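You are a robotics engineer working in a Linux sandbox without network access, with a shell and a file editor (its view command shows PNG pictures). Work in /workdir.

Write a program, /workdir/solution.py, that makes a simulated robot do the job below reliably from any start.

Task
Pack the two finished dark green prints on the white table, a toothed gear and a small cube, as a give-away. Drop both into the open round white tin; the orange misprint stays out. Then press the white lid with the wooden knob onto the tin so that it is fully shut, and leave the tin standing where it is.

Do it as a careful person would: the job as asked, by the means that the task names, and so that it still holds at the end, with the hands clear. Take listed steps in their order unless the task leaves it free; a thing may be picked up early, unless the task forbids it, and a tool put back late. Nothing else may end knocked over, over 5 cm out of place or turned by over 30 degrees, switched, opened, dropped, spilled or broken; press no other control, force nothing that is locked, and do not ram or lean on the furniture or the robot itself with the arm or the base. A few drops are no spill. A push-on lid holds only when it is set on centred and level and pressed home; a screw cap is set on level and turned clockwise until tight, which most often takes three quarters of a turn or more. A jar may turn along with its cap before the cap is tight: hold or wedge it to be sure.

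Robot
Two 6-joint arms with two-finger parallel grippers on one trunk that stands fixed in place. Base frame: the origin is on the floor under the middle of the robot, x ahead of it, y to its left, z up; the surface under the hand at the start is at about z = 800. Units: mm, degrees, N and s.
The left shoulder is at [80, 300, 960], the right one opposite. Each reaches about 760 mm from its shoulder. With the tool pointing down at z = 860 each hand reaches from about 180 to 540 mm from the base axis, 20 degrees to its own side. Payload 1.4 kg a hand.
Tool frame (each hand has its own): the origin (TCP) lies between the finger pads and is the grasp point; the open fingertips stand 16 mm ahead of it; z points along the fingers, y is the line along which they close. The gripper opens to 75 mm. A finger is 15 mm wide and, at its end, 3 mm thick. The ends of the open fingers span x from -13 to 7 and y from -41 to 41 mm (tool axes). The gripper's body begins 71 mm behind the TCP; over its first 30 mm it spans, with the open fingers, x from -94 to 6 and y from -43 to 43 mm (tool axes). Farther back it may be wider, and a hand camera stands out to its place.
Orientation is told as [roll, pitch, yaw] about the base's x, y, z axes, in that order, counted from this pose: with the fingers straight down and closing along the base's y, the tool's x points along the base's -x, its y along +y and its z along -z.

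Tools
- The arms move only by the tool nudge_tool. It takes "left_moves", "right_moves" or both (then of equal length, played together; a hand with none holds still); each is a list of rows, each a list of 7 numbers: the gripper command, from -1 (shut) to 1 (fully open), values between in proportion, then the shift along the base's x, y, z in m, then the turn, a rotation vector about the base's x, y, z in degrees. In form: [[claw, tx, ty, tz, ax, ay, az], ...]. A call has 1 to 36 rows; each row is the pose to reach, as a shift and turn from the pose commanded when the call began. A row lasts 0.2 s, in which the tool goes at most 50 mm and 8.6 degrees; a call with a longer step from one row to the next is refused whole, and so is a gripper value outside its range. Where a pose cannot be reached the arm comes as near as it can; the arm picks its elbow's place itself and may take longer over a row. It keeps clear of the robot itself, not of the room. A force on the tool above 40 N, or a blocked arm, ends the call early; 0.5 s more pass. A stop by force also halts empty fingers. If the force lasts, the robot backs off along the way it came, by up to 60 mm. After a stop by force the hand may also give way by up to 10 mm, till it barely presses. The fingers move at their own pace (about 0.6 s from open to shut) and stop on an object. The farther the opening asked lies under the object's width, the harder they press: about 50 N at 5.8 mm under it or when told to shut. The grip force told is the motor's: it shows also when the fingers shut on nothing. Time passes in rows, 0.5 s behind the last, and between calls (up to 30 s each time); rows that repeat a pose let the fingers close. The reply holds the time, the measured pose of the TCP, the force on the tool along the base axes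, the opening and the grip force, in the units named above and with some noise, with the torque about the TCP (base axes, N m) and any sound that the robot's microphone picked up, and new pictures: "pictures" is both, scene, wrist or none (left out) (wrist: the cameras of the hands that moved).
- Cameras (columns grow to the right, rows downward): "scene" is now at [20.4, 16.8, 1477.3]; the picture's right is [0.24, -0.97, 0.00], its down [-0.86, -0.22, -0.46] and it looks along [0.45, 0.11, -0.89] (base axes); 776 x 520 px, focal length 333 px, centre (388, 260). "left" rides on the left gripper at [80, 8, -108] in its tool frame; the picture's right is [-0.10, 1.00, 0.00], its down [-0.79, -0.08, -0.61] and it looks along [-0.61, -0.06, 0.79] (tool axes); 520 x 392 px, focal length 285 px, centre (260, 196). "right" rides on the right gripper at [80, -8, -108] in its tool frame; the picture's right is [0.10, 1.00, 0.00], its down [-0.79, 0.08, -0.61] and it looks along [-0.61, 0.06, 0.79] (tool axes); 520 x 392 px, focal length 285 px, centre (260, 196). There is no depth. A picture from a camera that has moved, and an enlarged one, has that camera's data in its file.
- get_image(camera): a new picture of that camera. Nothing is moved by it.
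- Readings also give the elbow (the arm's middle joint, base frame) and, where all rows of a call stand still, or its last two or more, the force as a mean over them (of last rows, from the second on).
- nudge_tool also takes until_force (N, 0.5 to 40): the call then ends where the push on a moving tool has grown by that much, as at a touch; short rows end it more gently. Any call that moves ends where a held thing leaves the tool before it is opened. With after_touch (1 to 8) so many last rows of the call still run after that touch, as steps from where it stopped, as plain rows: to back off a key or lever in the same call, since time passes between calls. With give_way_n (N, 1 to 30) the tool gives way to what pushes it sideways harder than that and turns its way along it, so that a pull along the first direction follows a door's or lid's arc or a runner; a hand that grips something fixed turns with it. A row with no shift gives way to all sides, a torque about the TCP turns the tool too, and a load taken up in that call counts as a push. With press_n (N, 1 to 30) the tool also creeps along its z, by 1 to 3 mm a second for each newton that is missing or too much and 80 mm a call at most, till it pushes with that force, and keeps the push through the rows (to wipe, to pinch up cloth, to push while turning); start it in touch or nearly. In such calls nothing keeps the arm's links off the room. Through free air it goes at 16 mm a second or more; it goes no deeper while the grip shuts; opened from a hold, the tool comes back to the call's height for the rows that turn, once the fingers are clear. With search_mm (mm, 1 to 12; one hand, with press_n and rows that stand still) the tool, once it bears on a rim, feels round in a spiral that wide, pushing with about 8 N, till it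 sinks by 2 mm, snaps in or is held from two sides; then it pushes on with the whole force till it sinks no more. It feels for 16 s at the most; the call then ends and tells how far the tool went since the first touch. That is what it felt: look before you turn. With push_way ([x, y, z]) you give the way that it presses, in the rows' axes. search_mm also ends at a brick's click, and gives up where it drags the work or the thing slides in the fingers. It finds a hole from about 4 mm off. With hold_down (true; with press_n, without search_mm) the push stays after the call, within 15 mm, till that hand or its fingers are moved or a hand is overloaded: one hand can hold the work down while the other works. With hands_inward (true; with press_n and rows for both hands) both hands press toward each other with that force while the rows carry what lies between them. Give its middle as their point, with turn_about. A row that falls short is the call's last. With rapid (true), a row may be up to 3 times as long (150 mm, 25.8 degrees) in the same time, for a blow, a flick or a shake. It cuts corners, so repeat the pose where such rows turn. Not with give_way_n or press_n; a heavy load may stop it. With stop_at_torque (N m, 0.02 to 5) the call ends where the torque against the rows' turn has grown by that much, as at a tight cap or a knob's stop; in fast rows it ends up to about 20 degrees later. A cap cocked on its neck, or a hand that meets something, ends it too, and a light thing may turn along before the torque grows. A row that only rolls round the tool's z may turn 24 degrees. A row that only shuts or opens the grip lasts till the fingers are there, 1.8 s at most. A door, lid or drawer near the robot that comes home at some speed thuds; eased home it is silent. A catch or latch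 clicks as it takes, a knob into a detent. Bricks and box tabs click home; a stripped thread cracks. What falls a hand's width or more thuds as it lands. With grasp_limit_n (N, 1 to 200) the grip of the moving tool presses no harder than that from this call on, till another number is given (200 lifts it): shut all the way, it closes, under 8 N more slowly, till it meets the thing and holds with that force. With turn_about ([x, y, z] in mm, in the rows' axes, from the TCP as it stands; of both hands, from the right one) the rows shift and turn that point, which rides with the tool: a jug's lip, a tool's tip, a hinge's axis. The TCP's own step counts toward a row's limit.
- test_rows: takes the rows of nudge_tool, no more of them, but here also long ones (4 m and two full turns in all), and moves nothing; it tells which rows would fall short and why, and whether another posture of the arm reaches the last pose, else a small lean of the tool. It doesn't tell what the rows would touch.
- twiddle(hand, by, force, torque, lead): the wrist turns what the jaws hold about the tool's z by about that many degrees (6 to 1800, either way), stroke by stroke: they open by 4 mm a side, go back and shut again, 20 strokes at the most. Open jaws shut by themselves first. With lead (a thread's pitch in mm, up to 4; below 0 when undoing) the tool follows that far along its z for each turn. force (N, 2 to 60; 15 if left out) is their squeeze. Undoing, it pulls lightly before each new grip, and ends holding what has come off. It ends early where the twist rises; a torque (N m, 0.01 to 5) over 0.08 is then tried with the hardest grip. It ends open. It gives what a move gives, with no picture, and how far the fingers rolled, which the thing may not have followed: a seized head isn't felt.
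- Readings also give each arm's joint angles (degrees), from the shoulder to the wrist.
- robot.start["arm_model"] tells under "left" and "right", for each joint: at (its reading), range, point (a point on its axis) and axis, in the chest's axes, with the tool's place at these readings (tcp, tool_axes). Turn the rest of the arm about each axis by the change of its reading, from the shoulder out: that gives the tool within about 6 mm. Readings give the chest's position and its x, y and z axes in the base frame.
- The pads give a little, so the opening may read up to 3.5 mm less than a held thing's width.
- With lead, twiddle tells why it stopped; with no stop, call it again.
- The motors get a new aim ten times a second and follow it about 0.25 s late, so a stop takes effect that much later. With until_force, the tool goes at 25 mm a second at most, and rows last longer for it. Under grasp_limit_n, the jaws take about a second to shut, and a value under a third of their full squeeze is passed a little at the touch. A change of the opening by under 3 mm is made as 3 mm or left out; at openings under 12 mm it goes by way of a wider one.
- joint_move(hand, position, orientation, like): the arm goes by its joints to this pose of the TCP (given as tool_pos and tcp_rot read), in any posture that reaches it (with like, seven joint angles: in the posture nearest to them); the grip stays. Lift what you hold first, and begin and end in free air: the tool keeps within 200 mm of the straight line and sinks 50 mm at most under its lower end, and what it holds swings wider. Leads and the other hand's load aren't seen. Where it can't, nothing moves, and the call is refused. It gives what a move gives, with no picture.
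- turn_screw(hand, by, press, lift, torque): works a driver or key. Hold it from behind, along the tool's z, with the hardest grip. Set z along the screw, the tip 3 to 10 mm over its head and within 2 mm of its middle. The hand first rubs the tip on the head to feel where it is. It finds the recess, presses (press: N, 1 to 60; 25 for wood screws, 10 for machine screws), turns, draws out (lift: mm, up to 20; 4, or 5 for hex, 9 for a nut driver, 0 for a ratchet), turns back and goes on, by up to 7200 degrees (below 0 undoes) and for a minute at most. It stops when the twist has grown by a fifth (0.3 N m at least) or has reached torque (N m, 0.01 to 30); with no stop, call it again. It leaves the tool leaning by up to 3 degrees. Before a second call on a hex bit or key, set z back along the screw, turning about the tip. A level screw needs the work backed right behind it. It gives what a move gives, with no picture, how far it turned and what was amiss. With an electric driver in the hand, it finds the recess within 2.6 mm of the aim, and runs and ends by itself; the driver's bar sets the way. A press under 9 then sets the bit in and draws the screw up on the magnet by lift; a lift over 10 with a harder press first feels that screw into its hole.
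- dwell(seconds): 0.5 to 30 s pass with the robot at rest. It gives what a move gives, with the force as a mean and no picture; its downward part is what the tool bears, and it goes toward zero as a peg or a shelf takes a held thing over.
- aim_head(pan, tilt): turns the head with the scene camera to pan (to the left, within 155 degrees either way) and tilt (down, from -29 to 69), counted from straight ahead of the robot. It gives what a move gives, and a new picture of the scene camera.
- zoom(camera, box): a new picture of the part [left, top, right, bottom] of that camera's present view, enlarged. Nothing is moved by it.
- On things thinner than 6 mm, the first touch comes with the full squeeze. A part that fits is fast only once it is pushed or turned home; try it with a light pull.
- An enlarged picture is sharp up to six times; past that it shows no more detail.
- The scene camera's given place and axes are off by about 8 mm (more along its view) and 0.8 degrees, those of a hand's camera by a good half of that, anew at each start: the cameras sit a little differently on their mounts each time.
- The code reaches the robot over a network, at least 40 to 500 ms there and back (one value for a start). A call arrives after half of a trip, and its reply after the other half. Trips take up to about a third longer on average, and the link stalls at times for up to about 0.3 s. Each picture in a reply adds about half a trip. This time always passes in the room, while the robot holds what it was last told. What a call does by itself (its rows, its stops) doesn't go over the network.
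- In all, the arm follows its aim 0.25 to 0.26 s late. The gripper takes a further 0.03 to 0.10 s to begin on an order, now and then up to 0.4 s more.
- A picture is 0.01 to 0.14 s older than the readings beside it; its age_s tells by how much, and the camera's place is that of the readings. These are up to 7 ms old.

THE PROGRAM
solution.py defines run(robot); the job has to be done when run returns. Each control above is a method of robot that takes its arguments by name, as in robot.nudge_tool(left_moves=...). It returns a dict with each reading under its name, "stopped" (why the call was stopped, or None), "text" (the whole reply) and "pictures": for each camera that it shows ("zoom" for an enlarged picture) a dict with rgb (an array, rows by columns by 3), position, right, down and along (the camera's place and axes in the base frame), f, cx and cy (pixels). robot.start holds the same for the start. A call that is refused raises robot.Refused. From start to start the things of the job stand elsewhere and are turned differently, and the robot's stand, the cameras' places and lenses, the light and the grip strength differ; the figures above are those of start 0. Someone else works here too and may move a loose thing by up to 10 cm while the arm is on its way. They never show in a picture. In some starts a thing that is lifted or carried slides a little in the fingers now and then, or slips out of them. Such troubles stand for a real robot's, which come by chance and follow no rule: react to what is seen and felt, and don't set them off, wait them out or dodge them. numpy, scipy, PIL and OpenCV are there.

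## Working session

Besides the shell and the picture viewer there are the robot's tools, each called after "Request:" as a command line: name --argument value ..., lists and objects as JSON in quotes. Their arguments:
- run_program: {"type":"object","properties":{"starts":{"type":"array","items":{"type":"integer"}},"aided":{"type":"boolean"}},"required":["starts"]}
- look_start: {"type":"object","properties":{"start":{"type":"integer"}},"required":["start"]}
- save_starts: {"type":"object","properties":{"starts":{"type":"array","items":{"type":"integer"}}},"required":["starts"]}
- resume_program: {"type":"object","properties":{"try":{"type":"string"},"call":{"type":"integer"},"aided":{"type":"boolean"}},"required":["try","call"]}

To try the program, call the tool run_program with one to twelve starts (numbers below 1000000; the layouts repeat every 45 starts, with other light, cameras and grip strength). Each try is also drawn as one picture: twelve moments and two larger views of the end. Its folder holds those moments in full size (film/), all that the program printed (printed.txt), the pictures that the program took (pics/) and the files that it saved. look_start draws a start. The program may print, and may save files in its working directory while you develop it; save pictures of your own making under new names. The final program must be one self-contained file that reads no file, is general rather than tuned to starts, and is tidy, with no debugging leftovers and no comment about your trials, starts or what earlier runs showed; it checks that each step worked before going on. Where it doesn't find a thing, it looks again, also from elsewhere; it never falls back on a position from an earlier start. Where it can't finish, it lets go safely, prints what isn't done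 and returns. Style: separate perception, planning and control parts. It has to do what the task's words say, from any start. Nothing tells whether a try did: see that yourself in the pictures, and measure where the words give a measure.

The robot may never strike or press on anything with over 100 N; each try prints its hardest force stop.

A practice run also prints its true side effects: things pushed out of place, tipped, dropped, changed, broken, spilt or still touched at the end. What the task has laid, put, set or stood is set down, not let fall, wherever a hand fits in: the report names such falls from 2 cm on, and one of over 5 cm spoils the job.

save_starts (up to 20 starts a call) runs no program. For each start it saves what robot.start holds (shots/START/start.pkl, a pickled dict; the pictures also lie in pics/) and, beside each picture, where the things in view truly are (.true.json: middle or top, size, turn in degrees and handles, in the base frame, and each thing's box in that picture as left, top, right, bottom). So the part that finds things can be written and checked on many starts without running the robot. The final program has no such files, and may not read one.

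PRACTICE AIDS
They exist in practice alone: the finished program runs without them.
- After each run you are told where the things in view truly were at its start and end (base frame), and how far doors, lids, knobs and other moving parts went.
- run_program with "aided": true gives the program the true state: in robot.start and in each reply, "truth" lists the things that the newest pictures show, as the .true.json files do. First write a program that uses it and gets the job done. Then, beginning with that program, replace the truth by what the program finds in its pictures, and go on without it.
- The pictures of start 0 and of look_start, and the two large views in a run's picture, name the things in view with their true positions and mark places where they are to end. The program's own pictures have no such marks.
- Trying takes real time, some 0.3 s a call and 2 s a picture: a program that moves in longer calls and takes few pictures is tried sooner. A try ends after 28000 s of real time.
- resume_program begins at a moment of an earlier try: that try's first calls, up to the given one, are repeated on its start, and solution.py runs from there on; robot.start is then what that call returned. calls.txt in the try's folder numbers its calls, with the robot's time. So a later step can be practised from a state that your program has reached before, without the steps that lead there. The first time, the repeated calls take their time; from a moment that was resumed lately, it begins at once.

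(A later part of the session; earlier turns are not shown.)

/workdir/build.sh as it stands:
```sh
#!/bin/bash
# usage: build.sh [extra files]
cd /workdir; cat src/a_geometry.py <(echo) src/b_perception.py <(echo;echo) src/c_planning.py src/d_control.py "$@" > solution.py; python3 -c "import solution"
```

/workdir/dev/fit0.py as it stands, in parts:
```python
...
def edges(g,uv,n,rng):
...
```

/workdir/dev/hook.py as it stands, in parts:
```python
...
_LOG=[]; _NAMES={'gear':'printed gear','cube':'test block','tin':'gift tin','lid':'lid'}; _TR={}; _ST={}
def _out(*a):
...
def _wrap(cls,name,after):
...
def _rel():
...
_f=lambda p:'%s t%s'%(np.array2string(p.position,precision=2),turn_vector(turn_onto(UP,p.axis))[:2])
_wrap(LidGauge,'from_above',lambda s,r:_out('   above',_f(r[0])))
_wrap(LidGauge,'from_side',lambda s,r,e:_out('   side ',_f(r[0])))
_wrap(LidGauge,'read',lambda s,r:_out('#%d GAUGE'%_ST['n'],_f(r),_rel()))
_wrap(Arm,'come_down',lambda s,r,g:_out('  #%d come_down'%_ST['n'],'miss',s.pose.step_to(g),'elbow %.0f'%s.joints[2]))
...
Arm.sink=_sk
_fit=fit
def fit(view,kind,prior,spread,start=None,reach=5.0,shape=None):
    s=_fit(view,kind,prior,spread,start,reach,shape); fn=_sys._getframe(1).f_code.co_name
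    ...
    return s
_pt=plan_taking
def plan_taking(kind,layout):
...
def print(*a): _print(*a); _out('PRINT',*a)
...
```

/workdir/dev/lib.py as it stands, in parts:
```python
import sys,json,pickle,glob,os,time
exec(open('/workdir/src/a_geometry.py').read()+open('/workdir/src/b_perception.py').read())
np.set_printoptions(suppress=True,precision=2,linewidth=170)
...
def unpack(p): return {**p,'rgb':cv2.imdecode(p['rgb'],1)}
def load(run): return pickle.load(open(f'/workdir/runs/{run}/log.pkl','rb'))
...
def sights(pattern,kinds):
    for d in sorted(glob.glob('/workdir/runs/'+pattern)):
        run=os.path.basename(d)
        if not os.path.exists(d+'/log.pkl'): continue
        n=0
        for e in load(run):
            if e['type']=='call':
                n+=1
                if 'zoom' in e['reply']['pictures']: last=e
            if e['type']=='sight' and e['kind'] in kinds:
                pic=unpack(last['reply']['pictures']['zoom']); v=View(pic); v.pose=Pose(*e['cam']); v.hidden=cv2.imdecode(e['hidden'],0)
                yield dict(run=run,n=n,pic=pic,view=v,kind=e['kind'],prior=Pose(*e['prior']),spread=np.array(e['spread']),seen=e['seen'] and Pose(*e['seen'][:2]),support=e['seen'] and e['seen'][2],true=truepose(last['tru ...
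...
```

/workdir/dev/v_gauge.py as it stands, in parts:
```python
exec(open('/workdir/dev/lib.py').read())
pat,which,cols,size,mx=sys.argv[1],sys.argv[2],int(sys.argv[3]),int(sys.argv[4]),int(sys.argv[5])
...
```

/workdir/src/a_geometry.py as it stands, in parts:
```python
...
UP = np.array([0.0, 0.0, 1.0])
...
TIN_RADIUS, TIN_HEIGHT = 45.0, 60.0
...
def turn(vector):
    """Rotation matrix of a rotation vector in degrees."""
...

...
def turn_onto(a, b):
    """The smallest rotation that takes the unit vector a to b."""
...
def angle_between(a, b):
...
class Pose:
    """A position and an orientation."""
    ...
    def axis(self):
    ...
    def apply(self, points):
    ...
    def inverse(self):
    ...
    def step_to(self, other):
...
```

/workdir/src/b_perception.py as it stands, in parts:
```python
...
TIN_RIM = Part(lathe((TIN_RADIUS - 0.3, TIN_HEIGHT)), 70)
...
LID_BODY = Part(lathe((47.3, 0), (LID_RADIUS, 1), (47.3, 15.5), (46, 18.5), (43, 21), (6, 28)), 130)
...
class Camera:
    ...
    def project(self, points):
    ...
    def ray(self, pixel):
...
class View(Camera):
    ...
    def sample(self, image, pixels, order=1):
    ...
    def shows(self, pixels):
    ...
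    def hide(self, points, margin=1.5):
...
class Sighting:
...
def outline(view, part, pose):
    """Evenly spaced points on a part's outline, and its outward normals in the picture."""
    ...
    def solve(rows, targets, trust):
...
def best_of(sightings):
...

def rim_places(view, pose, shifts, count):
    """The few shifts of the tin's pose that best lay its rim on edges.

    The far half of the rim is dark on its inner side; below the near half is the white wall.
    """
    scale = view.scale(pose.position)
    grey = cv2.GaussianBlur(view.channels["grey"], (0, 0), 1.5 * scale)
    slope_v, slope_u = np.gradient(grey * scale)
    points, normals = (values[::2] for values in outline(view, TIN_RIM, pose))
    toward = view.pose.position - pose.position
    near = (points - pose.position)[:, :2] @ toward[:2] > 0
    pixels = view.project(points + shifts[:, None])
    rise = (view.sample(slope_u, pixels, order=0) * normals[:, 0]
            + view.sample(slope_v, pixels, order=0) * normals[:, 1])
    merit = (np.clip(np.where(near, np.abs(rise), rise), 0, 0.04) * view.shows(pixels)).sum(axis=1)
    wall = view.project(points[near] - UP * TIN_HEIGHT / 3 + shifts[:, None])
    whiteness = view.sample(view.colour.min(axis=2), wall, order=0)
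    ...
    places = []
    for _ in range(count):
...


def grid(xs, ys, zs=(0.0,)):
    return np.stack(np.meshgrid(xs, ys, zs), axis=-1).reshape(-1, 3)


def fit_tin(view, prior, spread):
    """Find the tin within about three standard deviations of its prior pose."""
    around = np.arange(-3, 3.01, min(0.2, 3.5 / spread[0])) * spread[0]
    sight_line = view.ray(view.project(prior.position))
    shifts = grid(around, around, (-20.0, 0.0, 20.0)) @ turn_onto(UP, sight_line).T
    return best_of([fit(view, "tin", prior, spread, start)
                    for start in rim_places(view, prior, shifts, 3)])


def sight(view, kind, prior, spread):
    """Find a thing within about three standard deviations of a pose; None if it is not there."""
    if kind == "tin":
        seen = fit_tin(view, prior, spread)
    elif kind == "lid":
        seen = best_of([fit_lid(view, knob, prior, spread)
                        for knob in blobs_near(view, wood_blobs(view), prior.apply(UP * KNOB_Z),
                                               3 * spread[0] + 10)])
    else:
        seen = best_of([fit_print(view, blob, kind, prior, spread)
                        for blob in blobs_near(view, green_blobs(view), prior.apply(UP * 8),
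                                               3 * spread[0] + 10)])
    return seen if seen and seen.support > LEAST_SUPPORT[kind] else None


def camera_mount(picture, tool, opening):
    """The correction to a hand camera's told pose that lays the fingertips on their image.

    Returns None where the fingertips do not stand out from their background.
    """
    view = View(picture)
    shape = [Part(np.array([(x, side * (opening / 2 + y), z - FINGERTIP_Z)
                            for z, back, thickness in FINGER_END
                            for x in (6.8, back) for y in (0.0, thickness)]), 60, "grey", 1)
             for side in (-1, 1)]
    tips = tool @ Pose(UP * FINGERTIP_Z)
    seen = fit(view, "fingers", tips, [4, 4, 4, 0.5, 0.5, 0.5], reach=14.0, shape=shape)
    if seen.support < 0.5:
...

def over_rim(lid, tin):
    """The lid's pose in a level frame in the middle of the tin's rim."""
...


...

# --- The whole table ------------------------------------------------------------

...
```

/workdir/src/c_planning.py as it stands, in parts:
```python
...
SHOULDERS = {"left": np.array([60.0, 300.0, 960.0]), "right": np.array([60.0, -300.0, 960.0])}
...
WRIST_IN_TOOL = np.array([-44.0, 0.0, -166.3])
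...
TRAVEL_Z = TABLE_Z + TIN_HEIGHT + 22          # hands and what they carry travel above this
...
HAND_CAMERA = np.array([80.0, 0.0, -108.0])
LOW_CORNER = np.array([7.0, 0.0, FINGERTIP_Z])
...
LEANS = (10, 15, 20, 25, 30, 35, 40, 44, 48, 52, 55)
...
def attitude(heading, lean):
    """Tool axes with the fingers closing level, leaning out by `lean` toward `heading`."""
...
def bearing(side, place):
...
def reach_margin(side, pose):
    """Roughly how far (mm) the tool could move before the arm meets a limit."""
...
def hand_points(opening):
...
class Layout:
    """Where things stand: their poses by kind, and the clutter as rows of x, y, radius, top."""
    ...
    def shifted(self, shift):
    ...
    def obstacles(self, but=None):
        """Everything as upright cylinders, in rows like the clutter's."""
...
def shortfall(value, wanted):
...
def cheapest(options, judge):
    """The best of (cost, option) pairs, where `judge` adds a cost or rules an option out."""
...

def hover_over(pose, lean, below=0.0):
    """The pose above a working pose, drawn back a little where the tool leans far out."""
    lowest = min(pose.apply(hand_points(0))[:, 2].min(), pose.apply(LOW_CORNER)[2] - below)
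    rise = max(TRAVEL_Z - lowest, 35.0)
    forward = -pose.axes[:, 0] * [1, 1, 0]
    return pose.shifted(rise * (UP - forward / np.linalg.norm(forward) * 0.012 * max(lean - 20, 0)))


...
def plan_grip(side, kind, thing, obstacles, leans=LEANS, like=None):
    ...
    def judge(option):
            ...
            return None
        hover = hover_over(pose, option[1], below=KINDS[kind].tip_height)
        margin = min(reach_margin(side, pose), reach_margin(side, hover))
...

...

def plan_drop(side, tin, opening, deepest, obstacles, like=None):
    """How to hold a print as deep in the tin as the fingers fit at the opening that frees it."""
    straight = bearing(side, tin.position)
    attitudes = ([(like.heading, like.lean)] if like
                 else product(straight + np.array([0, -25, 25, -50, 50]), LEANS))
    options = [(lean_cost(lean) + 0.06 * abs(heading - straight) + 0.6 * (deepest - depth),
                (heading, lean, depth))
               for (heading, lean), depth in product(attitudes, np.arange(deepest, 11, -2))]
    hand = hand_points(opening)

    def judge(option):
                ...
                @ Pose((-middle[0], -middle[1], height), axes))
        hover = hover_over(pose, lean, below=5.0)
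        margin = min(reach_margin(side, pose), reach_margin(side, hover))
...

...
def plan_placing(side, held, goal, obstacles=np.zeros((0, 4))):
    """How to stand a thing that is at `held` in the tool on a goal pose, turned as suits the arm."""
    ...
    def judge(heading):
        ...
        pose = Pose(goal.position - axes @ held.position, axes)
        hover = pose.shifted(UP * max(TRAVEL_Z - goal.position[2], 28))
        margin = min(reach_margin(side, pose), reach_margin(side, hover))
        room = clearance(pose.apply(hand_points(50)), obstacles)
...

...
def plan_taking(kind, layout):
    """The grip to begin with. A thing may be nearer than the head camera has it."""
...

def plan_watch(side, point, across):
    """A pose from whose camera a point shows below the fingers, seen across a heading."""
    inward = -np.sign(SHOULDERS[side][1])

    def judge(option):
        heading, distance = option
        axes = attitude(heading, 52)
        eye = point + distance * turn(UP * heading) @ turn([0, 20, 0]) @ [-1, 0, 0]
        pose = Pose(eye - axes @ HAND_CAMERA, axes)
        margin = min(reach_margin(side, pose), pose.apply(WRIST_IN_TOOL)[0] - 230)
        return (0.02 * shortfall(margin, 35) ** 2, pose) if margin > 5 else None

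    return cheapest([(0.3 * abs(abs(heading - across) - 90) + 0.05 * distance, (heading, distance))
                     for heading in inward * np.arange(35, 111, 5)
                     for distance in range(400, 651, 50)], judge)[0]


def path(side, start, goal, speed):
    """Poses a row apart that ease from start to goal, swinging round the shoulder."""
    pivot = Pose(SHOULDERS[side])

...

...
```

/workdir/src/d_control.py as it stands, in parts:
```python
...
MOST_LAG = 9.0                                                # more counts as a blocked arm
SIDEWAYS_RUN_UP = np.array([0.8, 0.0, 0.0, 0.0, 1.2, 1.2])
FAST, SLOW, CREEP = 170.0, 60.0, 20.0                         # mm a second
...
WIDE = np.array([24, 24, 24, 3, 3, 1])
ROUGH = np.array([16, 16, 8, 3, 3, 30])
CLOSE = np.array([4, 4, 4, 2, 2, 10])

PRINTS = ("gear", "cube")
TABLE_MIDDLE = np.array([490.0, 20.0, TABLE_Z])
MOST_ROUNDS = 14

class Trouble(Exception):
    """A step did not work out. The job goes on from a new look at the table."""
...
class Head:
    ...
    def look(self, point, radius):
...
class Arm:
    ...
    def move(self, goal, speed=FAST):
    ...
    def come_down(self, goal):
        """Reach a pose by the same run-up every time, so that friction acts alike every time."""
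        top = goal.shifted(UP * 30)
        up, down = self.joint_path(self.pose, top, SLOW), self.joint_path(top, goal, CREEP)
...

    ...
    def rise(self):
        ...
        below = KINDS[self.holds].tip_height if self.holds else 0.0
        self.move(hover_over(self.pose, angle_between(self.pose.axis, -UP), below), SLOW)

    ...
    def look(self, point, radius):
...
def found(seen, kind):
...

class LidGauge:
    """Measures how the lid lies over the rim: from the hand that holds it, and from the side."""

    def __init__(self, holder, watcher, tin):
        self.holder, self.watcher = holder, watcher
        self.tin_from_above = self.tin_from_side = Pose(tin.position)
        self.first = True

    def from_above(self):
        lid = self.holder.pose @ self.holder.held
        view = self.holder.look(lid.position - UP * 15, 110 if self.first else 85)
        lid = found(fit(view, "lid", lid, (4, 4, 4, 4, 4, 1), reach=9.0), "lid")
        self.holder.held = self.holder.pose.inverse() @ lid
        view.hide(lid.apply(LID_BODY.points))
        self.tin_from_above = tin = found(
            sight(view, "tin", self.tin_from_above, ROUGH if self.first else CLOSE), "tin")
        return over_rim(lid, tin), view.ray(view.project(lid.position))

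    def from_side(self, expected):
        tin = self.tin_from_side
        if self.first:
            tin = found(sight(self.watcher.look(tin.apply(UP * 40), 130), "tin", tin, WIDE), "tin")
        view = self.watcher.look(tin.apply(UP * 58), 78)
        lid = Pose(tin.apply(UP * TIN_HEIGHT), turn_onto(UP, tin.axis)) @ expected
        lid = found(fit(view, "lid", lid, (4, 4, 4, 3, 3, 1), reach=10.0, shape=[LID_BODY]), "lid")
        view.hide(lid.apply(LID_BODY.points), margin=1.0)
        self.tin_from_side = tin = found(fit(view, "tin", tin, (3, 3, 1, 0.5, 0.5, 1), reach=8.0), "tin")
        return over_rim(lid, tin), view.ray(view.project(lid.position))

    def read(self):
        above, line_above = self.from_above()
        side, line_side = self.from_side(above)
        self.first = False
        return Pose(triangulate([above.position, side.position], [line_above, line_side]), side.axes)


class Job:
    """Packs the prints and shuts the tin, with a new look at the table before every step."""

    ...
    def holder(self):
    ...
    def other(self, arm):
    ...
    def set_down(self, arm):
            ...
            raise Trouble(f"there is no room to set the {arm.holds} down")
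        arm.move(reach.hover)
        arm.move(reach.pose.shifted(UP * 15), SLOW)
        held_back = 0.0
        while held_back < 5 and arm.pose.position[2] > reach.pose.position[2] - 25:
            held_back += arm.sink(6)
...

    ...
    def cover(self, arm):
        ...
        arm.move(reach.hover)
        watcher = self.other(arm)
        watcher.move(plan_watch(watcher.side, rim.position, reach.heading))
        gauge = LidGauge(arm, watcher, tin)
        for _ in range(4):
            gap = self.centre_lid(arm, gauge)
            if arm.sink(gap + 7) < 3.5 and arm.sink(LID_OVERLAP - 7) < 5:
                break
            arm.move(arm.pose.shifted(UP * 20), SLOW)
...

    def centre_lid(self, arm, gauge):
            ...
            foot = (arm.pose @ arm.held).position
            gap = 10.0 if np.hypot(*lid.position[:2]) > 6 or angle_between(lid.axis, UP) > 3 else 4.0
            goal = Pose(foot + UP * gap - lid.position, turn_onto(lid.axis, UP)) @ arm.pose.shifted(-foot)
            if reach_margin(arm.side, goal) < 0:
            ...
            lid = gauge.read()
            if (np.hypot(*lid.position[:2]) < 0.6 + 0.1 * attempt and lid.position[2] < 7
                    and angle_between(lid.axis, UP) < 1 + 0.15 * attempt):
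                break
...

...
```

```bash
cd /workdir && python3 - <<'EOF'
import re
p='src/b_perception.py'; s=open(p).read()
a=s.index('def rim_places('); b=s.index('def sight(')
s=s[:a]+'''def grid(xs, ys, zs=(0.0,)):
    return np.stack(np.meshgrid(xs, ys, zs), axis=-1).reshape(-1, 3)


def shifts_round(view, pose, spread):
    """Shifts that cover three standard deviations across the line of sight and one along it."""
    across = np.arange(-3, 3.01, min(0.5, 3.0 / spread[0])) * spread[0]
    sight_line = view.ray(view.project(pose.position))
    return grid(across, across, (-spread[0], 0, spread[0])) @ turn_onto(UP, sight_line).T


def edge_rises(view, part, pose, shifts):
    """Points on a part's outline, and for each shift how steeply the grey rises outward there."""
    scale = view.scale(pose.position)
    grey = cv2.GaussianBlur(view.channels["grey"], (0, 0), 1.5 * scale)
    slope_v, slope_u = np.gradient(grey * scale)
    points, normals = (values[::2] for values in outline(view, part, pose))
    pixels = view.project(points + shifts[:, None])
    rises = (view.sample(slope_u, pixels, order=0) * normals[:, 0]
             + view.sample(slope_v, pixels, order=0) * normals[:, 1])
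    return points, rises * view.shows(pixels)


def best_places(pose, shifts, merit, count):
    """The pose after each of the few best shifts that lie well apart."""
    places = []
    for _ in range(count):
        best = shifts[np.argmax(merit)]
        places.append(pose.shifted(best))
        merit = np.where(np.linalg.norm(shifts - best, axis=1) < 18, -1, merit)
    return places


def rim_places(view, pose, shifts, count):
    """The few shifts of the tin's pose that best lay its rim on edges.

    The far half of the rim is dark on its inner side; below the near half is the white wall.
    """
    points, rises = edge_rises(view, TIN_RIM, pose, shifts)
    near = (points - pose.position)[:, :2] @ (view.pose.position - pose.position)[:2] > 0
    merit = np.clip(np.where(near, np.abs(rises), rises), 0, 0.04).sum(axis=1)
    wall = view.project(points[near] - UP * TIN_HEIGHT / 3 + shifts[:, None])
    whiteness = view.sample(view.colour.min(axis=2), wall, order=0)
    merit *= 1 - ((whiteness < 0.25) & view.shows(wall)).mean(axis=1)
    return best_places(pose, shifts, merit, count)


def fit_tin(view, prior, spread):
    """Fit the tin, starting from the likely places of its rim."""
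    starts = rim_places(view, prior, shifts_round(view, prior, spread), 3)
    return best_of([fit(view, "tin", prior, spread, start) for start in starts])


def fit_lid_body(view, prior, spread):
    """Fit the lid without its knob, which fingers may hide."""
    shifts = shifts_round(view, prior, spread)
    merit = np.minimum(np.abs(edge_rises(view, LID_BODY, prior, shifts)[1]), 0.02).sum(axis=1)
    return best_of([fit(view, "lid", prior, spread, start, shape=[LID_BODY])
                    for start in [prior, *best_places(prior, shifts, merit, 4)]])


'''+s[b:]
a=s.index('def over_rim('); b=s.index('# --- The whole table')
s=s[:a]+'''def rim_of(tin):
    """A level frame in the middle of the tin's rim."""
    return Pose(tin.apply(UP * TIN_HEIGHT), turn_onto(UP, tin.axis))


def tin_below(lid, over_rim):
    """The tin's pose, given the lid's and how that lies over the rim."""
    axes = turn_onto(UP, turn_onto(over_rim.axis, UP) @ lid.axis)
    return Pose(lid.position - axes @ (over_rim.position + UP * TIN_HEIGHT), axes)


def triangulate(side, side_line, above, above_line):
    """Join two measures of the lid's offset, each taken along a line of sight.

    The side view is sure of all but depth; the view from above only of left and right.
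    """
    across = np.cross(above_line, UP) / np.linalg.norm(above_line[:2])
    side_weight = np.eye(3) - 0.98 * np.outer(side_line, side_line)
    above_weight = np.outer(across, across)
    return np.linalg.solve(side_weight + above_weight, side_weight @ side + above_weight @ above)


'''+s[b:]
open(p,'w').write(s)

p='src/c_planning.py'; s=open(p).read()
a=s.index('def plan_watch('); b=s.index('def path(')
s=s[:a]+'''def plan_watch(side, point, across):
    """A pose from whose camera a point shows below the fingers, seen across a heading."""
    inward = -np.sign(SHOULDERS[side][1])

    def judge(option):
        heading, distance, elevation = option
        axes = attitude(heading, 72 - elevation)
        eye = point + distance * turn(UP * heading) @ turn([0, elevation, 0]) @ [-1, 0, 0]
        pose = Pose(eye - axes @ HAND_CAMERA, axes)
        wrist = pose.apply(WRIST_IN_TOOL)
        margin = min(reach_margin(side, pose), wrist[0] - 200, 680 - abs(wrist[1]))
        return (0.01 * shortfall(margin, 35) ** 2, pose) if margin > 5 else None

    return cheapest([(0.3 * abs(abs(heading - across) - 90) + 0.05 * abs(distance - 380) + elevation,
                      (heading, distance, elevation))
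                     for heading, distance, elevation in product(
                         inward * np.arange(15, 121, 5), range(330, 651, 50), (20, 28, 36))], judge)[0]


'''+s[b:]
s=s.replace('''def hover_over(pose, lean, below=0.0):
    """The pose above a working pose, drawn back a little where the tool leans far out."""
    lowest = min(pose.apply(hand_points(0))[:, 2].min(), pose.apply(LOW_CORNER)[2] - below)
    rise = max(TRAVEL_Z - lowest, 35.0)
    forward = -pose.axes[:, 0] * [1, 1, 0]
    return pose.shifted(rise * (UP - forward / np.linalg.norm(forward) * 0.012 * max(lean - 20, 0)))
''','''def raised(pose, rise):
    """The pose above a working pose, drawn back a little where the tool leans far out."""
    outward = pose.axis * [1, 1, 0] / max(np.hypot(*pose.axis[:2]), 1e-6)
    return pose.shifted(rise * (UP - outward * 0.012 * shortfall(20, angle_between(pose.axis, -UP))))


def hover_over(pose, below=0.0):
    """The pose at travelling height for a hand whose load hangs so far below its fingertips."""
    lowest = min(pose.apply(hand_points(0))[:, 2].min(), pose.apply(LOW_CORNER)[2] - below)
    return raised(pose, max(TRAVEL_Z - lowest, 35.0))
''')
s=s.replace("hover_over(pose, option[1], below=","hover_over(pose, below=").replace("hover_over(pose, lean, below=5.0)","hover_over(pose, below=5.0)")
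s=s.replace("        hover = pose.shifted(UP * max(TRAVEL_Z - goal.position[2], 28))\n        margin = min(reach_margin(side, pose), reach_margin(side, hover))",
"        hover = raised(pose, max(TRAVEL_Z - goal.position[2], 45))\n        margin = min(reach_margin(side, pose.shifted(UP * 25)), reach_margin(side, hover))")
s=s.replace('''def plan_drop(side, tin, opening, deepest, obstacles, like=None):''','''def plan_drop(side, tin, opening, deepest, obstacles):''')
s=s.replace('''    attitudes = ([(like.heading, like.lean)] if like
                 else product(straight + np.array([0, -25, 25, -50, 50]), LEANS))
''','''    headings = straight + np.array([0, -25, 25, -50, 50])
''').replace("for (heading, lean), depth in product(attitudes, np.arange(deepest, 11, -2))]","for heading, lean, depth in product(headings, LEANS, np.arange(deepest, 11, -2))]")
open(p,'w').write(s)

p='src/d_control.py'; s=open(p).read()
s=s.replace("SIDEWAYS_RUN_UP = np.array([0.8, 0.0, 0.0, 0.0, 1.2, 1.2])","RUN_UP = np.array([0.8, -1.8, 0.0, 0.0, 1.2, 1.2])            # for joints that a descent hardly turns").replace("SIDEWAYS_RUN_UP","RUN_UP")
s=s.replace("hover_over(self.pose, angle_between(self.pose.axis, -UP), below)","hover_over(self.pose, below)")
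s=s.replace("top = goal.shifted(UP * 30)","top = goal.shifted(UP * 20)")
a=s.index('class LidGauge'); b=s.index('class Job')
s=s[:a]+'''class LidGauge:
    """Measures how the lid lies over the rim: from the side, and from the hand that holds it."""

    def __init__(self, holder, watcher, tin):
        self.holder, self.watcher = holder, watcher
        self.tin_from_above, self.spread = Pose(tin.position), ROUGH_LID
        view = watcher.look(tin.apply(UP * 40), 130)
        self.tin_from_side = found(sight(view, "tin", self.tin_from_above, WIDE), "tin")

    def from_side(self, expected):
        """The lid's pose over the rim, and the line of sight."""
        lid = rim_of(self.tin_from_side) @ expected
        view = self.watcher.look((lid.position + self.tin_from_side.apply(UP * 30)) / 2,
                                 62 + 3 * self.spread[0] + abs(expected.position[2]) / 2)
        lid = found(fit_lid_body(view, lid, self.spread), "lid")
        view.hide(lid.apply(LID_BODY.points), margin=1.0)
        self.tin_from_side = found(fit(view, "tin", self.tin_from_side, STANDING, reach=8.0), "tin")
        return rim_of(self.tin_from_side).inverse() @ lid, view.ray(view.project(lid.position))

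    def read(self):
        """The held lid's pose over the rim."""
        lid = self.holder.pose @ self.holder.held
        view = self.holder.look(lid.position - UP * 15, 85)
        lid = found(fit(view, "lid", lid, CLOSE_LID, reach=9.0), "lid")
        self.holder.held = self.holder.pose.inverse() @ lid
        over, side_line = self.from_side(rim_of(self.tin_from_above).inverse() @ lid)
        view.hide(lid.apply(LID_BODY.points))
        tin = fit(view, "tin", tin_below(lid, over), STANDING)
        if tin.support > 0.55 and tin.visible > 0.1:
            above = rim_of(tin.pose).inverse() @ lid
            over.position = triangulate(over.position, side_line, above.position,
                                        view.ray(view.project(lid.position)))
        self.tin_from_above, self.spread = tin_below(lid, over), CLOSE_LID
        return over


'''+s[b:]
s=s.replace('''CLOSE = np.array([4, 4, 4, 2, 2, 10])
''','''CLOSE = np.array([4, 4, 4, 2, 2, 10])
ROUGH_LID = np.array([16, 16, 12, 5, 5, 1])
CLOSE_LID = np.array([4, 4, 4, 4, 4, 1])
STANDING = np.array([2.5, 2.5, 1.5, 0.5, 0.5, 1])
''')
s=s.replace('''        arm.move(reach.hover)
        watcher = self.other(arm)
        watcher.move(plan_watch(watcher.side, rim.position, reach.heading))
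''','''        watcher = self.other(arm)
        post = plan_watch(watcher.side, rim.position, reach.heading)
        if post is None:
            raise Trouble("the other hand finds no place from which to watch the lid")
        arm.move(reach.hover)
        watcher.move(post)
''')
s=s.replace('''            gap = 10.0 if np.hypot(*lid.position[:2]) > 6 or angle_between(lid.axis, UP) > 3 else 4.0
''','''            gap = 12.0 if lid.position[2] > 25 or angle_between(lid.axis, UP) > 3 else 6.0
''').replace("lid.position[2] < 7\n","lid.position[2] < 10\n")
open(p,'w').write(s)

p='dev/hook.py'; s=open(p).read()
s=s.replace("_wrap(LidGauge,'from_above',lambda s,r:_out('   above',_f(r[0])))\n","")
s=s.replace("_wrap(LidGauge,'read',lambda s,r:_out('#%d GAUGE'%_ST['n'],_f(r),_rel()))","_wrap(LidGauge,'read',lambda s,r:(_LOG.append(dict(type='gauge',pose=(r.position,r.axes),truth=dict(_TR))),_out('#%d GAUGE'%_ST['n'],_f(r),_rel())))")
a=s.index("_fit=fit\n"); b=s.index("_pt=plan_taking")
s=s[:a]+'''def _logfit(name,view,prior,spread,s):
    _LOG.append(dict(type='sight',kind=name,prior=(prior.position,prior.axes),spread=spread,cam=(view.pose.position,view.pose.axes),hidden=cv2.imencode('.png',view.hidden)[1],seen=(s.pose.position,s.pose.axes,s.support,s.visible),f=view.f))
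    _out('     fit',name,'%.2f %.2f'%(s.support,s.visible),prior.step_to(s.pose))
_fit=fit
def fit(view,kind,prior,spread,start=None,reach=5.0,shape=None):
    s=_fit(view,kind,prior,spread,start,reach,shape); fn=_sys._getframe(1).f_code.co_name
    if fn in('from_side','read'): _logfit(kind+('_side' if fn=='from_side' else '_above'),view,prior,spread,s)
    return s
_flb=fit_lid_body
def fit_lid_body(view,prior,spread):
    s=_flb(view,prior,spread); _logfit('lid_side',view,prior,spread,s); return s
_tri=triangulate
def triangulate(side,sl,above,al):
    _LOG.append(dict(type='tri',args=(side.copy(),sl,above,al))); _out('   above',np.array2string(above,precision=2)); return _tri(side,sl,above,al)
'''+s[b:]
open(p,'w').write(s)

p='dev/lib.py'; s=open(p).read()
s=s.replace("""        n=0
        for e in load(run):""","""        n=0; zs=[]
        for e in load(run):""").replace("if 'zoom' in e['reply']['pictures']: last=e","if 'zoom' in e['reply']['pictures']: last=e; zs.append(e)")
s=s.replace("""                pic=unpack(last['reply']['pictures']['zoom'])""","""                last=zs[-1] if 'f' not in e else [z for z in zs if z['reply']['pictures']['zoom']['f']==e['f']][-1]
                pic=unpack(last['reply']['pictures']['zoom'])""")
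open(p,'w').write(s)
EOF
./build.sh dev/hook.py && cat > dev/t_plan.py <<'EOF'
exec(open('dev/lib.py').read()); exec(open('src/c_planning.py').read())
N={'printed gear':'gear','test block':'cube','gift tin':'tin','lid':'lid'}
def layout(s):
    T=json.load(open(f'shots/{s}/pics/000_scene.true.json'))['things']
    return Layout({N[t['name']]:Pose((*t['centre'][:2],800),turn(UP*t['yaw'])) for t in T if t['name'] in N},[(*t['centre'][:2],17,816) for t in T if t['name'].startswith('mis')])
if __name__=='__main__':
  for s in range(45):
    L=layout(s); t0=time.time(); o=f'{s:2d}'
    for k in('gear','cube'):
        g=plan_taking(k,L)
        if g is None: o+=f' | {k} NONE'; continue
        d,_=plan_drop(g.side,L.things['tin'],40 if k=='gear' else 30,48 if k=='gear' else 36,L.obstacles('tin'))
        o+=f" | {k} {g.side[0]} {g.heading-bearing(g.side,L.things[k].position):.0f} {g.lean} m{reach_margin(g.side,g.pose):.0f} drop {d and d.lean} {d and round(860-d.pose.apply(LOW_CORNER)[2])}"
        del L.things[k]
    g=plan_taking('lid',L); rim=L.things['tin'].shifted(UP*60); r,c=plan_placing(g.side,g.pose.inverse()@L.things['lid'],rim)
    o+=f" | lid {g.side[0]} {g.lean} "
    if r:
        w='left' if g.side=='right' else 'right'; P=plan_watch(w,rim.position,r.heading); e=rim.position-P.apply(HAND_CAMERA)
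        o+=f"m{reach_margin(g.side,r.pose):.0f} watch d{np.linalg.norm(e):.0f} el{np.degrees(np.arcsin(-e[2]/np.linalg.norm(e))):.0f} cross {abs(np.degrees(np.arctan2(e[1],e[0]))-r.heading):.0f}"
    print(o,f'{time.time()-t0:.1f}s')
EOF
python3 dev/t_plan.py
```

```text
 0 | gear l 0 20 m93 drop 25 48 | cube l -30 35 m43 drop 25 36 | lid r 25 m57 watch d380 el20 cross 90 0.3s
 1 | gear l 0 20 m124 drop 20 46 | cube l 10 35 m59 drop 20 36 | lid r 30 m57 watch d380 el20 cross 91 0.3s
 2 | gear l 0 20 m112 drop 20 46 | cube l -50 40 m110 drop 20 36 | lid r 30 m53 watch d380 el20 cross 89 0.5s
 3 | gear r -20 44 m25 drop 35 42 | cube r -20 48 m17 drop 35 36 | lid r 40 m53 watch d380 el20 cross 88 1.2s
 4 | gear l 0 20 m121 drop 30 46 | cube r -19 44 m31 drop 20 36 | lid r 30 m106 watch d380 el20 cross 89 0.2s
 5 | gear l 0 20 m102 drop 20 46 | cube l -61 48 m62 drop 20 36 | lid r 20 m59 watch d380 el20 cross 95 0.6s
 6 | gear l 0 20 m122 drop 25 48 | cube l 7 35 m55 drop 25 36 | lid r 20 m87 watch d380 el20 cross 91 0.2s
 7 | gear l 0 20 m87 drop 20 46 | cube l -20 25 m49 drop 20 36 | lid r 30 m60 watch d380 el20 cross 93 0.3s
 8 | gear l 0 30 m42 drop 35 42 | cube l 30 35 m42 drop 35 36 | lid r 35 m54 watch d380 el20 cross 90 0.4s
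 9 | gear l -20 20 m121 drop 20 46 | cube l -37 20 m104 drop 20 36 | lid r 20 m60 watch d380 el20 cross 91 0.3s
10 | gear l 0 20 m121 drop 20 46 | cube l 16 15 m101 drop 20 36 | lid r 20 m69 watch d380 el20 cross 113 0.3s
11 | gear l 0 20 m63 drop 20 46 | cube l -20 40 m27 drop 20 36 | lid r 20 m55 watch d380 el20 cross 108 0.2s
12 | gear l 0 20 m118 drop 20 46 | cube l -30 35 m44 drop 20 36 | lid r 25 m53 watch d380 el20 cross 92 0.2s
13 | gear l 0 40 m54 drop 20 46 | cube l 0 52 m4 drop 20 36 | lid r 30 m69 watch d380 el20 cross 92 0.4s
14 | gear r 0 35 m56 drop 44 38 | cube l 40 35 m51 drop 55 30 | lid r 44 m38 watch d380 el20 cross 88 1.5s
15 | gear l 0 20 m106 drop 20 46 | cube l 0 20 m114 drop 20 36 | lid l 40 m138 watch d380 el20 cross 91 0.3s
16 | gear l 0 20 m111 drop 40 40 | cube l -20 44 m31 drop 40 36 | lid r 35 m62 watch d380 el20 cross 88 0.5s
17 | gear l 0 20 m56 drop 20 46 | cube l -28 20 m112 drop 20 36 | lid r 30 m64 watch d380 el20 cross 109 0.3s
18 | gear l 0 20 m99 drop 20 46 | cube l 0 20 m91 drop 20 36 | lid r 20 m85 watch d380 el20 cross 101 0.1s
19 | gear l 0 25 m72 drop 20 46 | cube l 20 30 m50 drop 20 36 | lid r 20 m81 watch d380 el20 cross 100 0.3s
20 | gear l 0 20 m97 drop 25 48 | cube l 10 20 m118 drop 25 36 | lid r 25 m63 watch d380 el20 cross 89 0.2s
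21 | gear l 0 35 m57 drop 20 46 | cube l 30 40 m41 drop 20 36 | lid r 20 m57 watch d380 el20 cross 116 0.3s
22 | gear l 0 20 m118 drop 25 48 | cube r -30 30 m50 drop 20 36 | lid r 20 m97 watch d380 el20 cross 100 0.2s
23 | gear l 0 20 m65 drop 30 46 | cube l 0 20 m95 drop 30 36 | lid l 40 m83 watch d380 el20 cross 90 0.2s
24 | gear l 0 20 m91 drop 20 46 | cube l 0 20 m124 drop 20 36 | lid r 30 m43 watch d330 el20 cross 109 0.3s
25 | gear l 0 20 m75 drop 20 46 | cube l -17 35 m56 drop 20 36 | lid r 25 m52 watch d380 el20 cross 90 0.3s
26 | gear l 0 20 m118 drop 30 46 | cube l 0 35 m134 drop 30 36 | lid r 30 m107 watch d380 el20 cross 90 0.2s
27 | gear l 0 20 m54 drop 20 46 | cube l -30 40 m35 drop 20 36 | lid r 35 m62 watch d330 el20 cross 93 0.3s
28 | gear l 0 20 m104 drop 25 48 | cube l -9 30 m65 drop 25 36 | lid l 40 m105 watch d380 el20 cross 92 0.3s
29 | gear r 0 25 m73 drop 20 46 | cube r 20 35 m54 drop 20 36 | lid r 30 m120 watch d380 el20 cross 91 0.2s
30 | gear l 0 20 m127 drop 20 46 | cube l -40 20 m93 drop 20 36 | lid l 40 m96 watch d380 el20 cross 92 0.3s
31 | gear l 0 20 m127 drop 25 48 | cube l -8 30 m43 drop 25 36 | lid r 20 m97 watch d380 el20 cross 93 0.2s
32 | gear l 0 20 m125 drop 20 46 | cube l 0 25 m67 drop 20 36 | lid r 20 m99 watch d380 el20 cross 111 0.1s
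33 | gear l 0 20 m81 drop 20 46 | cube l 10 20 m72 drop 20 36 | lid l 40 m114 watch d380 el20 cross 89 0.3s
34 | gear l 0 20 m114 drop 30 46 | cube l 7 20 m54 drop 30 36 | lid r 20 m95 watch d380 el20 cross 98 0.1s
35 | gear l 0 20 m127 drop 20 46 | cube l -9 20 m120 drop 20 36 | lid r 20 m83 watch d380 el20 cross 89 0.1s
36 | gear l 0 20 m99 drop 20 46 | cube l -40 40 m32 drop 20 36 | lid r 30 m52 watch d380 el20 cross 92 0.2s
37 | gear l 0 20 m122 drop 20 46 | cube l -17 35 m59 drop 20 36 | lid r 25 m49 watch d380 el20 cross 90 0.2s
38 | gear l 0 20 m92 drop 25 48 | cube l -17 20 m84 drop 25 36 | lid r 30 m65 watch d380 el20 cross 91 0.2s
39 | gear l 0 20 m111 drop 20 46 | cube l 0 20 m109 drop 20 36 | lid r 20 m86 watch d380 el20 cross 90 0.1s
40 | gear l 0 20 m104 drop 20 46 | cube l 0 30 m41 drop 20 36 | lid r 35 m57 watch d380 el20 cross 88 0.2s
41 | gear r 0 25 m55 drop 30 46 | cube l 30 35 m43 drop 35 36 | lid r 35 m61 watch d380 el20 cross 91 0.3s
42 | gear l 0 20 m101 drop 20 46 | cube l -20 20 m68 drop 20 36 | lid r 20 m88 watch d380 el20 cross 95 0.1s
43 | gear l 0 20 m106 drop 35 42 | cube l -10 20 m56 drop 35 36 | lid l 44 m83 watch d380 el20 cross 88 0.7s
44 | gear l 0 20 m58 drop 20 46 | cube l -30 40 m38 drop 20 36 | lid r 20 m59 watch d380 el20 cross 92 0.2s
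```

Request:
run_program --starts '[0,2,3,14,24,30,43,13,5,16,8,33]' --aided true

```text
start 0: the program ran to its end; ended at 172 s after 98 calls; force stops 0; side effects: none; picture: runs/012_start0/film.png
truly, at the start (base frame, mm): printed gear middle [382.0, 347.0, 805.0], turned 19.0 degrees; gift tin middle [477.0, -11.0, 830.0], turned -15.0 degrees; test block middle [599.0, 91.0, 810.0], turned 126.0 degrees; misprinted test block middle [499.0, 320.0, 807.0], turned 90.0 degrees; lid middle [440.0, -160.0, 822.0], turned 90.0 degrees
truly, at the end (base frame, mm): printed gear middle [476.0, -16.0, 809.0], turned -41.0 degrees; gift tin middle [474.0, -12.0, 830.0], turned -15.0 degrees; misprinted test block middle [499.0, 320.0, 807.0], turned 90.0 degrees; lid middle [474.0, -12.0, 868.0], turned 105.0 degrees
Both prints are packed and the tin is shut.

start 2: the program ran to its end; ended at 196 s after 95 calls; force stops 0; side effects: none; picture: runs/012_start2/film.png
truly, at the start (base frame, mm): printed gear middle [359.0, 95.0, 805.0], turned -154.0 degrees; gift tin middle [475.0, 38.0, 830.0], turned 91.0 degrees; test block middle [501.0, 112.0, 810.0], turned -137.0 degrees; misprinted test block middle [422.0, 262.0, 807.0], turned 90.0 degrees; lid middle [490.0, -160.0, 822.0], turned 90.0 degrees
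truly, at the end (base frame, mm): gift tin middle [476.0, 38.0, 830.0], turned 91.0 degrees; test block middle [491.0, 29.0, 825.0], turned -117.0 degrees; misprinted test block middle [422.0, 262.0, 807.0], turned 90.0 degrees; lid middle [476.0, 38.0, 868.0], turned 112.0 degrees
Both prints are packed and the tin is shut.

start 3: the program ran to its end; ended at 208 s after 107 calls; force stops 0; side effects: none; picture: runs/012_start3/film.png
truly, at the start (base frame, mm): printed gear middle [500.0, 166.0, 805.0], turned 98.0 degrees; gift tin middle [613.0, -118.0, 830.0], turned 120.0 degrees; test block middle [631.0, 37.0, 810.0], turned -6.0 degrees; lid middle [490.0, -210.0, 822.0], turned 90.0 degrees; misprinted test block middle [549.0, 160.0, 807.0], turned 90.0 degrees
truly, at the end (base frame, mm): printed gear middle [625.0, -115.0, 809.0], turned 91.0 degrees; gift tin middle [613.0, -118.0, 830.0], turned 120.0 degrees; test block middle [627.0, -112.0, 825.0], turned 30.0 degrees; misprinted test block middle [549.0, 160.0, 807.0], turned 90.0 degrees; lid middle [613.0, -118.0, 868.0], turned 98.0 degrees
Both prints are packed and the tin is shut.

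start 14: the program ran to its end; ended at 208 s after 99 calls; force stops 0; side effects: none; picture: runs/012_start14/film.png
truly, at the start (base frame, mm): printed gear middle [494.0, 85.0, 805.0], turned -47.0 degrees; gift tin middle [627.0, -58.0, 830.0], turned -102.0 degrees; test block middle [601.0, 165.0, 810.0], turned 29.0 degrees; lid middle [490.0, -160.0, 822.0], turned 90.0 degrees; misprinted test block middle [595.0, 262.0, 807.0], turned 90.0 degrees
truly, at the end (base frame, mm): printed gear middle [648.0, -43.0, 809.0], turned -68.0 degrees; gift tin middle [628.0, -58.0, 830.0], turned -102.0 degrees; misprinted test block middle [595.0, 262.0, 807.0], turned 90.0 degrees
Both prints are packed and the tin is shut.

start 24: the program ran to its end; ended at 207 s after 99 calls; force stops 0; side effects: none; picture: runs/012_start24/film.png
truly, at the start (base frame, mm): printed gear middle [522.0, 180.0, 805.0], turned 136.0 degrees; gift tin middle [384.0, 139.0, 830.0], turned 110.0 degrees; test block middle [465.0, 233.0, 810.0], turned 78.0 degrees; lid middle [440.0, -210.0, 822.0], turned 90.0 degrees; misprinted test block middle [499.0, 351.0, 807.0], turned 90.0 degrees
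truly, at the end (base frame, mm): gift tin middle [385.0, 140.0, 830.0], turned 110.0 degrees; test block middle [387.0, 139.0, 825.0], turned 63.0 degrees; misprinted test block middle [499.0, 351.0, 807.0], turned 90.0 degrees; lid middle [385.0, 140.0, 868.0], turned 130.0 degrees
Both prints are packed and the tin is shut.

start 30: the program ran to its end; ended at 152 s after 88 calls; force stops 0; side effects: none; picture: runs/012_start30/film.png
truly, at the start (base frame, mm): printed gear middle [463.0, 291.0, 805.0], turned 118.0 degrees; gift tin middle [416.0, 153.0, 830.0], turned -21.0 degrees; test block middle [516.0, 214.0, 810.0], turned -55.0 degrees; lid middle [440.0, -160.0, 822.0], turned 90.0 degrees; misprinted test block middle [499.0, 372.0, 807.0], turned 90.0 degrees
truly, at the end (base frame, mm): printed gear middle [418.0, 148.0, 809.0], turned 99.0 degrees; gift tin middle [415.0, 151.0, 830.0], turned -20.0 degrees; test block middle [417.0, 148.0, 825.0], turned -26.0 degrees; misprinted test block middle [499.0, 372.0, 807.0], turned 90.0 degrees; lid middle [415.0, 151.0, 868.0], turned 124.0 degrees
Both prints are packed and the tin is shut.

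start 43: the program ran to its end; ended at 204 s after 83 calls; force stops 0; side effects: none; picture: runs/012_start43/film.png
truly, at the start (base frame, mm): printed gear middle [402.0, 226.0, 805.0], turned -129.0 degrees; gift tin middle [615.0, 173.0, 830.0], turned 16.0 degrees; test block middle [571.0, 271.0, 810.0], turned -17.0 degrees; lid middle [490.0, -160.0, 822.0], turned 90.0 degrees; misprinted test block middle [549.0, 374.0, 807.0], turned 90.0 degrees
truly, at the end (base frame, mm): printed gear middle [636.0, 167.0, 809.0], turned -132.0 degrees; gift tin middle [615.0, 172.0, 830.0], turned 16.0 degrees; test block middle [629.0, 168.0, 825.0], turned -17.0 degrees; misprinted test block middle [549.0, 374.0, 807.0], turned 90.0 degrees; lid middle [615.0, 172.0, 868.0], turned 124.0 degrees
Both prints are packed and the tin is shut.

start 13: the program ran to its end; ended at 210 s after 108 calls; force stops 0; side effects: none; picture: runs/012_start13/film.png
truly, at the start (base frame, mm): printed gear middle [642.0, 140.0, 805.0], turned 150.0 degrees; gift tin middle [442.0, 49.0, 830.0], turned -63.0 degrees; test block middle [719.0, 63.0, 810.0], turned -7.0 degrees; misprinted test block middle [567.0, 212.0, 807.0], turned 90.0 degrees; lid middle [590.0, -210.0, 822.0], turned 90.0 degrees
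truly, at the end (base frame, mm): gift tin middle [443.0, 49.0, 830.0], turned -63.0 degrees; misprinted test block middle [567.0, 212.0, 807.0], turned 90.0 degrees; lid middle [443.0, 49.0, 868.0], turned 122.0 degrees
Trying again: the cube is not where it was.
Trying again: the tin is not where it was.
Both prints are packed and the tin is shut.

start 5: the program ran to its end; ended at 240 s after 102 calls; force stops 0; side effects: none; picture: runs/012_start5/film.png
truly, at the start (base frame, mm): printed gear middle [314.0, 71.0, 805.0], turned 107.0 degrees; gift tin middle [431.0, 7.0, 830.0], turned 158.0 degrees; test block middle [514.0, 20.0, 810.0], turned 177.0 degrees; misprinted test block middle [499.0, 212.0, 807.0], turned 90.0 degrees; lid middle [440.0, -160.0, 822.0], turned 90.0 degrees
truly, at the end (base frame, mm): gift tin middle [431.0, 7.0, 830.0], turned 158.0 degrees; misprinted test block middle [499.0, 212.0, 807.0], turned 90.0 degrees; lid middle [432.0, 6.0, 867.0], turned 109.0 degrees
Trying again: the cube is not where it was.
Both prints are packed and the tin is shut.

start 16: the program ran to its end; ended at 194 s after 89 calls; force stops 0; side effects: none; picture: runs/012_start16/film.png
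truly, at the start (base frame, mm): printed gear middle [415.0, 241.0, 805.0], turned -148.0 degrees; gift tin middle [543.0, -39.0, 830.0], turned 8.0 degrees; test block middle [635.0, 32.0, 810.0], turned -128.0 degrees; misprinted test block middle [514.0, 262.0, 807.0], turned 90.0 degrees; lid middle [490.0, -160.0, 822.0], turned 90.0 degrees
truly, at the end (base frame, mm): printed gear middle [554.0, -52.0, 809.0], turned -175.0 degrees; gift tin middle [544.0, -39.0, 830.0], turned 8.0 degrees; test block middle [554.0, -42.0, 825.0], turned -131.0 degrees; misprinted test block middle [514.0, 262.0, 807.0], turned 90.0 degrees
Both prints are packed and the tin is shut.

start 8: the program ran to its end; ended at 177 s after 84 calls; force stops 0; side effects: none; picture: runs/012_start8/film.png
truly, at the start (base frame, mm): printed gear middle [586.0, 73.0, 805.0], turned 153.0 degrees; gift tin middle [542.0, -20.0, 830.0], turned -73.0 degrees; test block middle [634.0, 224.0, 810.0], turned -59.0 degrees; misprinted test block middle [529.0, 262.0, 807.0], turned 90.0 degrees; lid middle [440.0, -160.0, 822.0], turned 90.0 degrees
truly, at the end (base frame, mm): gift tin middle [542.0, -21.0, 830.0], turned -73.0 degrees; test block middle [524.0, -18.0, 815.0], turned -100.0 degrees; misprinted test block middle [529.0, 262.0, 807.0], turned 90.0 degrees
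Both prints are packed and the tin is shut.

start 33: the program ran to its end; ended at 153 s after 83 calls; force stops 0; side effects: none; picture: runs/012_start33/film.png
truly, at the start (base frame, mm): printed gear middle [351.0, 231.0, 805.0], turned -161.0 degrees; gift tin middle [460.0, 161.0, 830.0], turned -119.0 degrees; test block middle [549.0, 216.0, 810.0], turned 80.0 degrees; misprinted test block middle [499.0, 371.0, 807.0], turned 90.0 degrees; lid middle [440.0, -160.0, 822.0], turned 90.0 degrees
truly, at the end (base frame, mm): printed gear middle [464.0, 157.0, 809.0], turned -167.0 degrees; gift tin middle [459.0, 160.0, 830.0], turned -119.0 degrees; test block middle [466.0, 155.0, 825.0], turned 66.0 degrees; misprinted test block middle [499.0, 371.0, 807.0], turned 90.0 degrees; lid middle [459.0, 160.0, 868.0], turned 119.0 degrees
Both prints are packed and the tin is shut.
```

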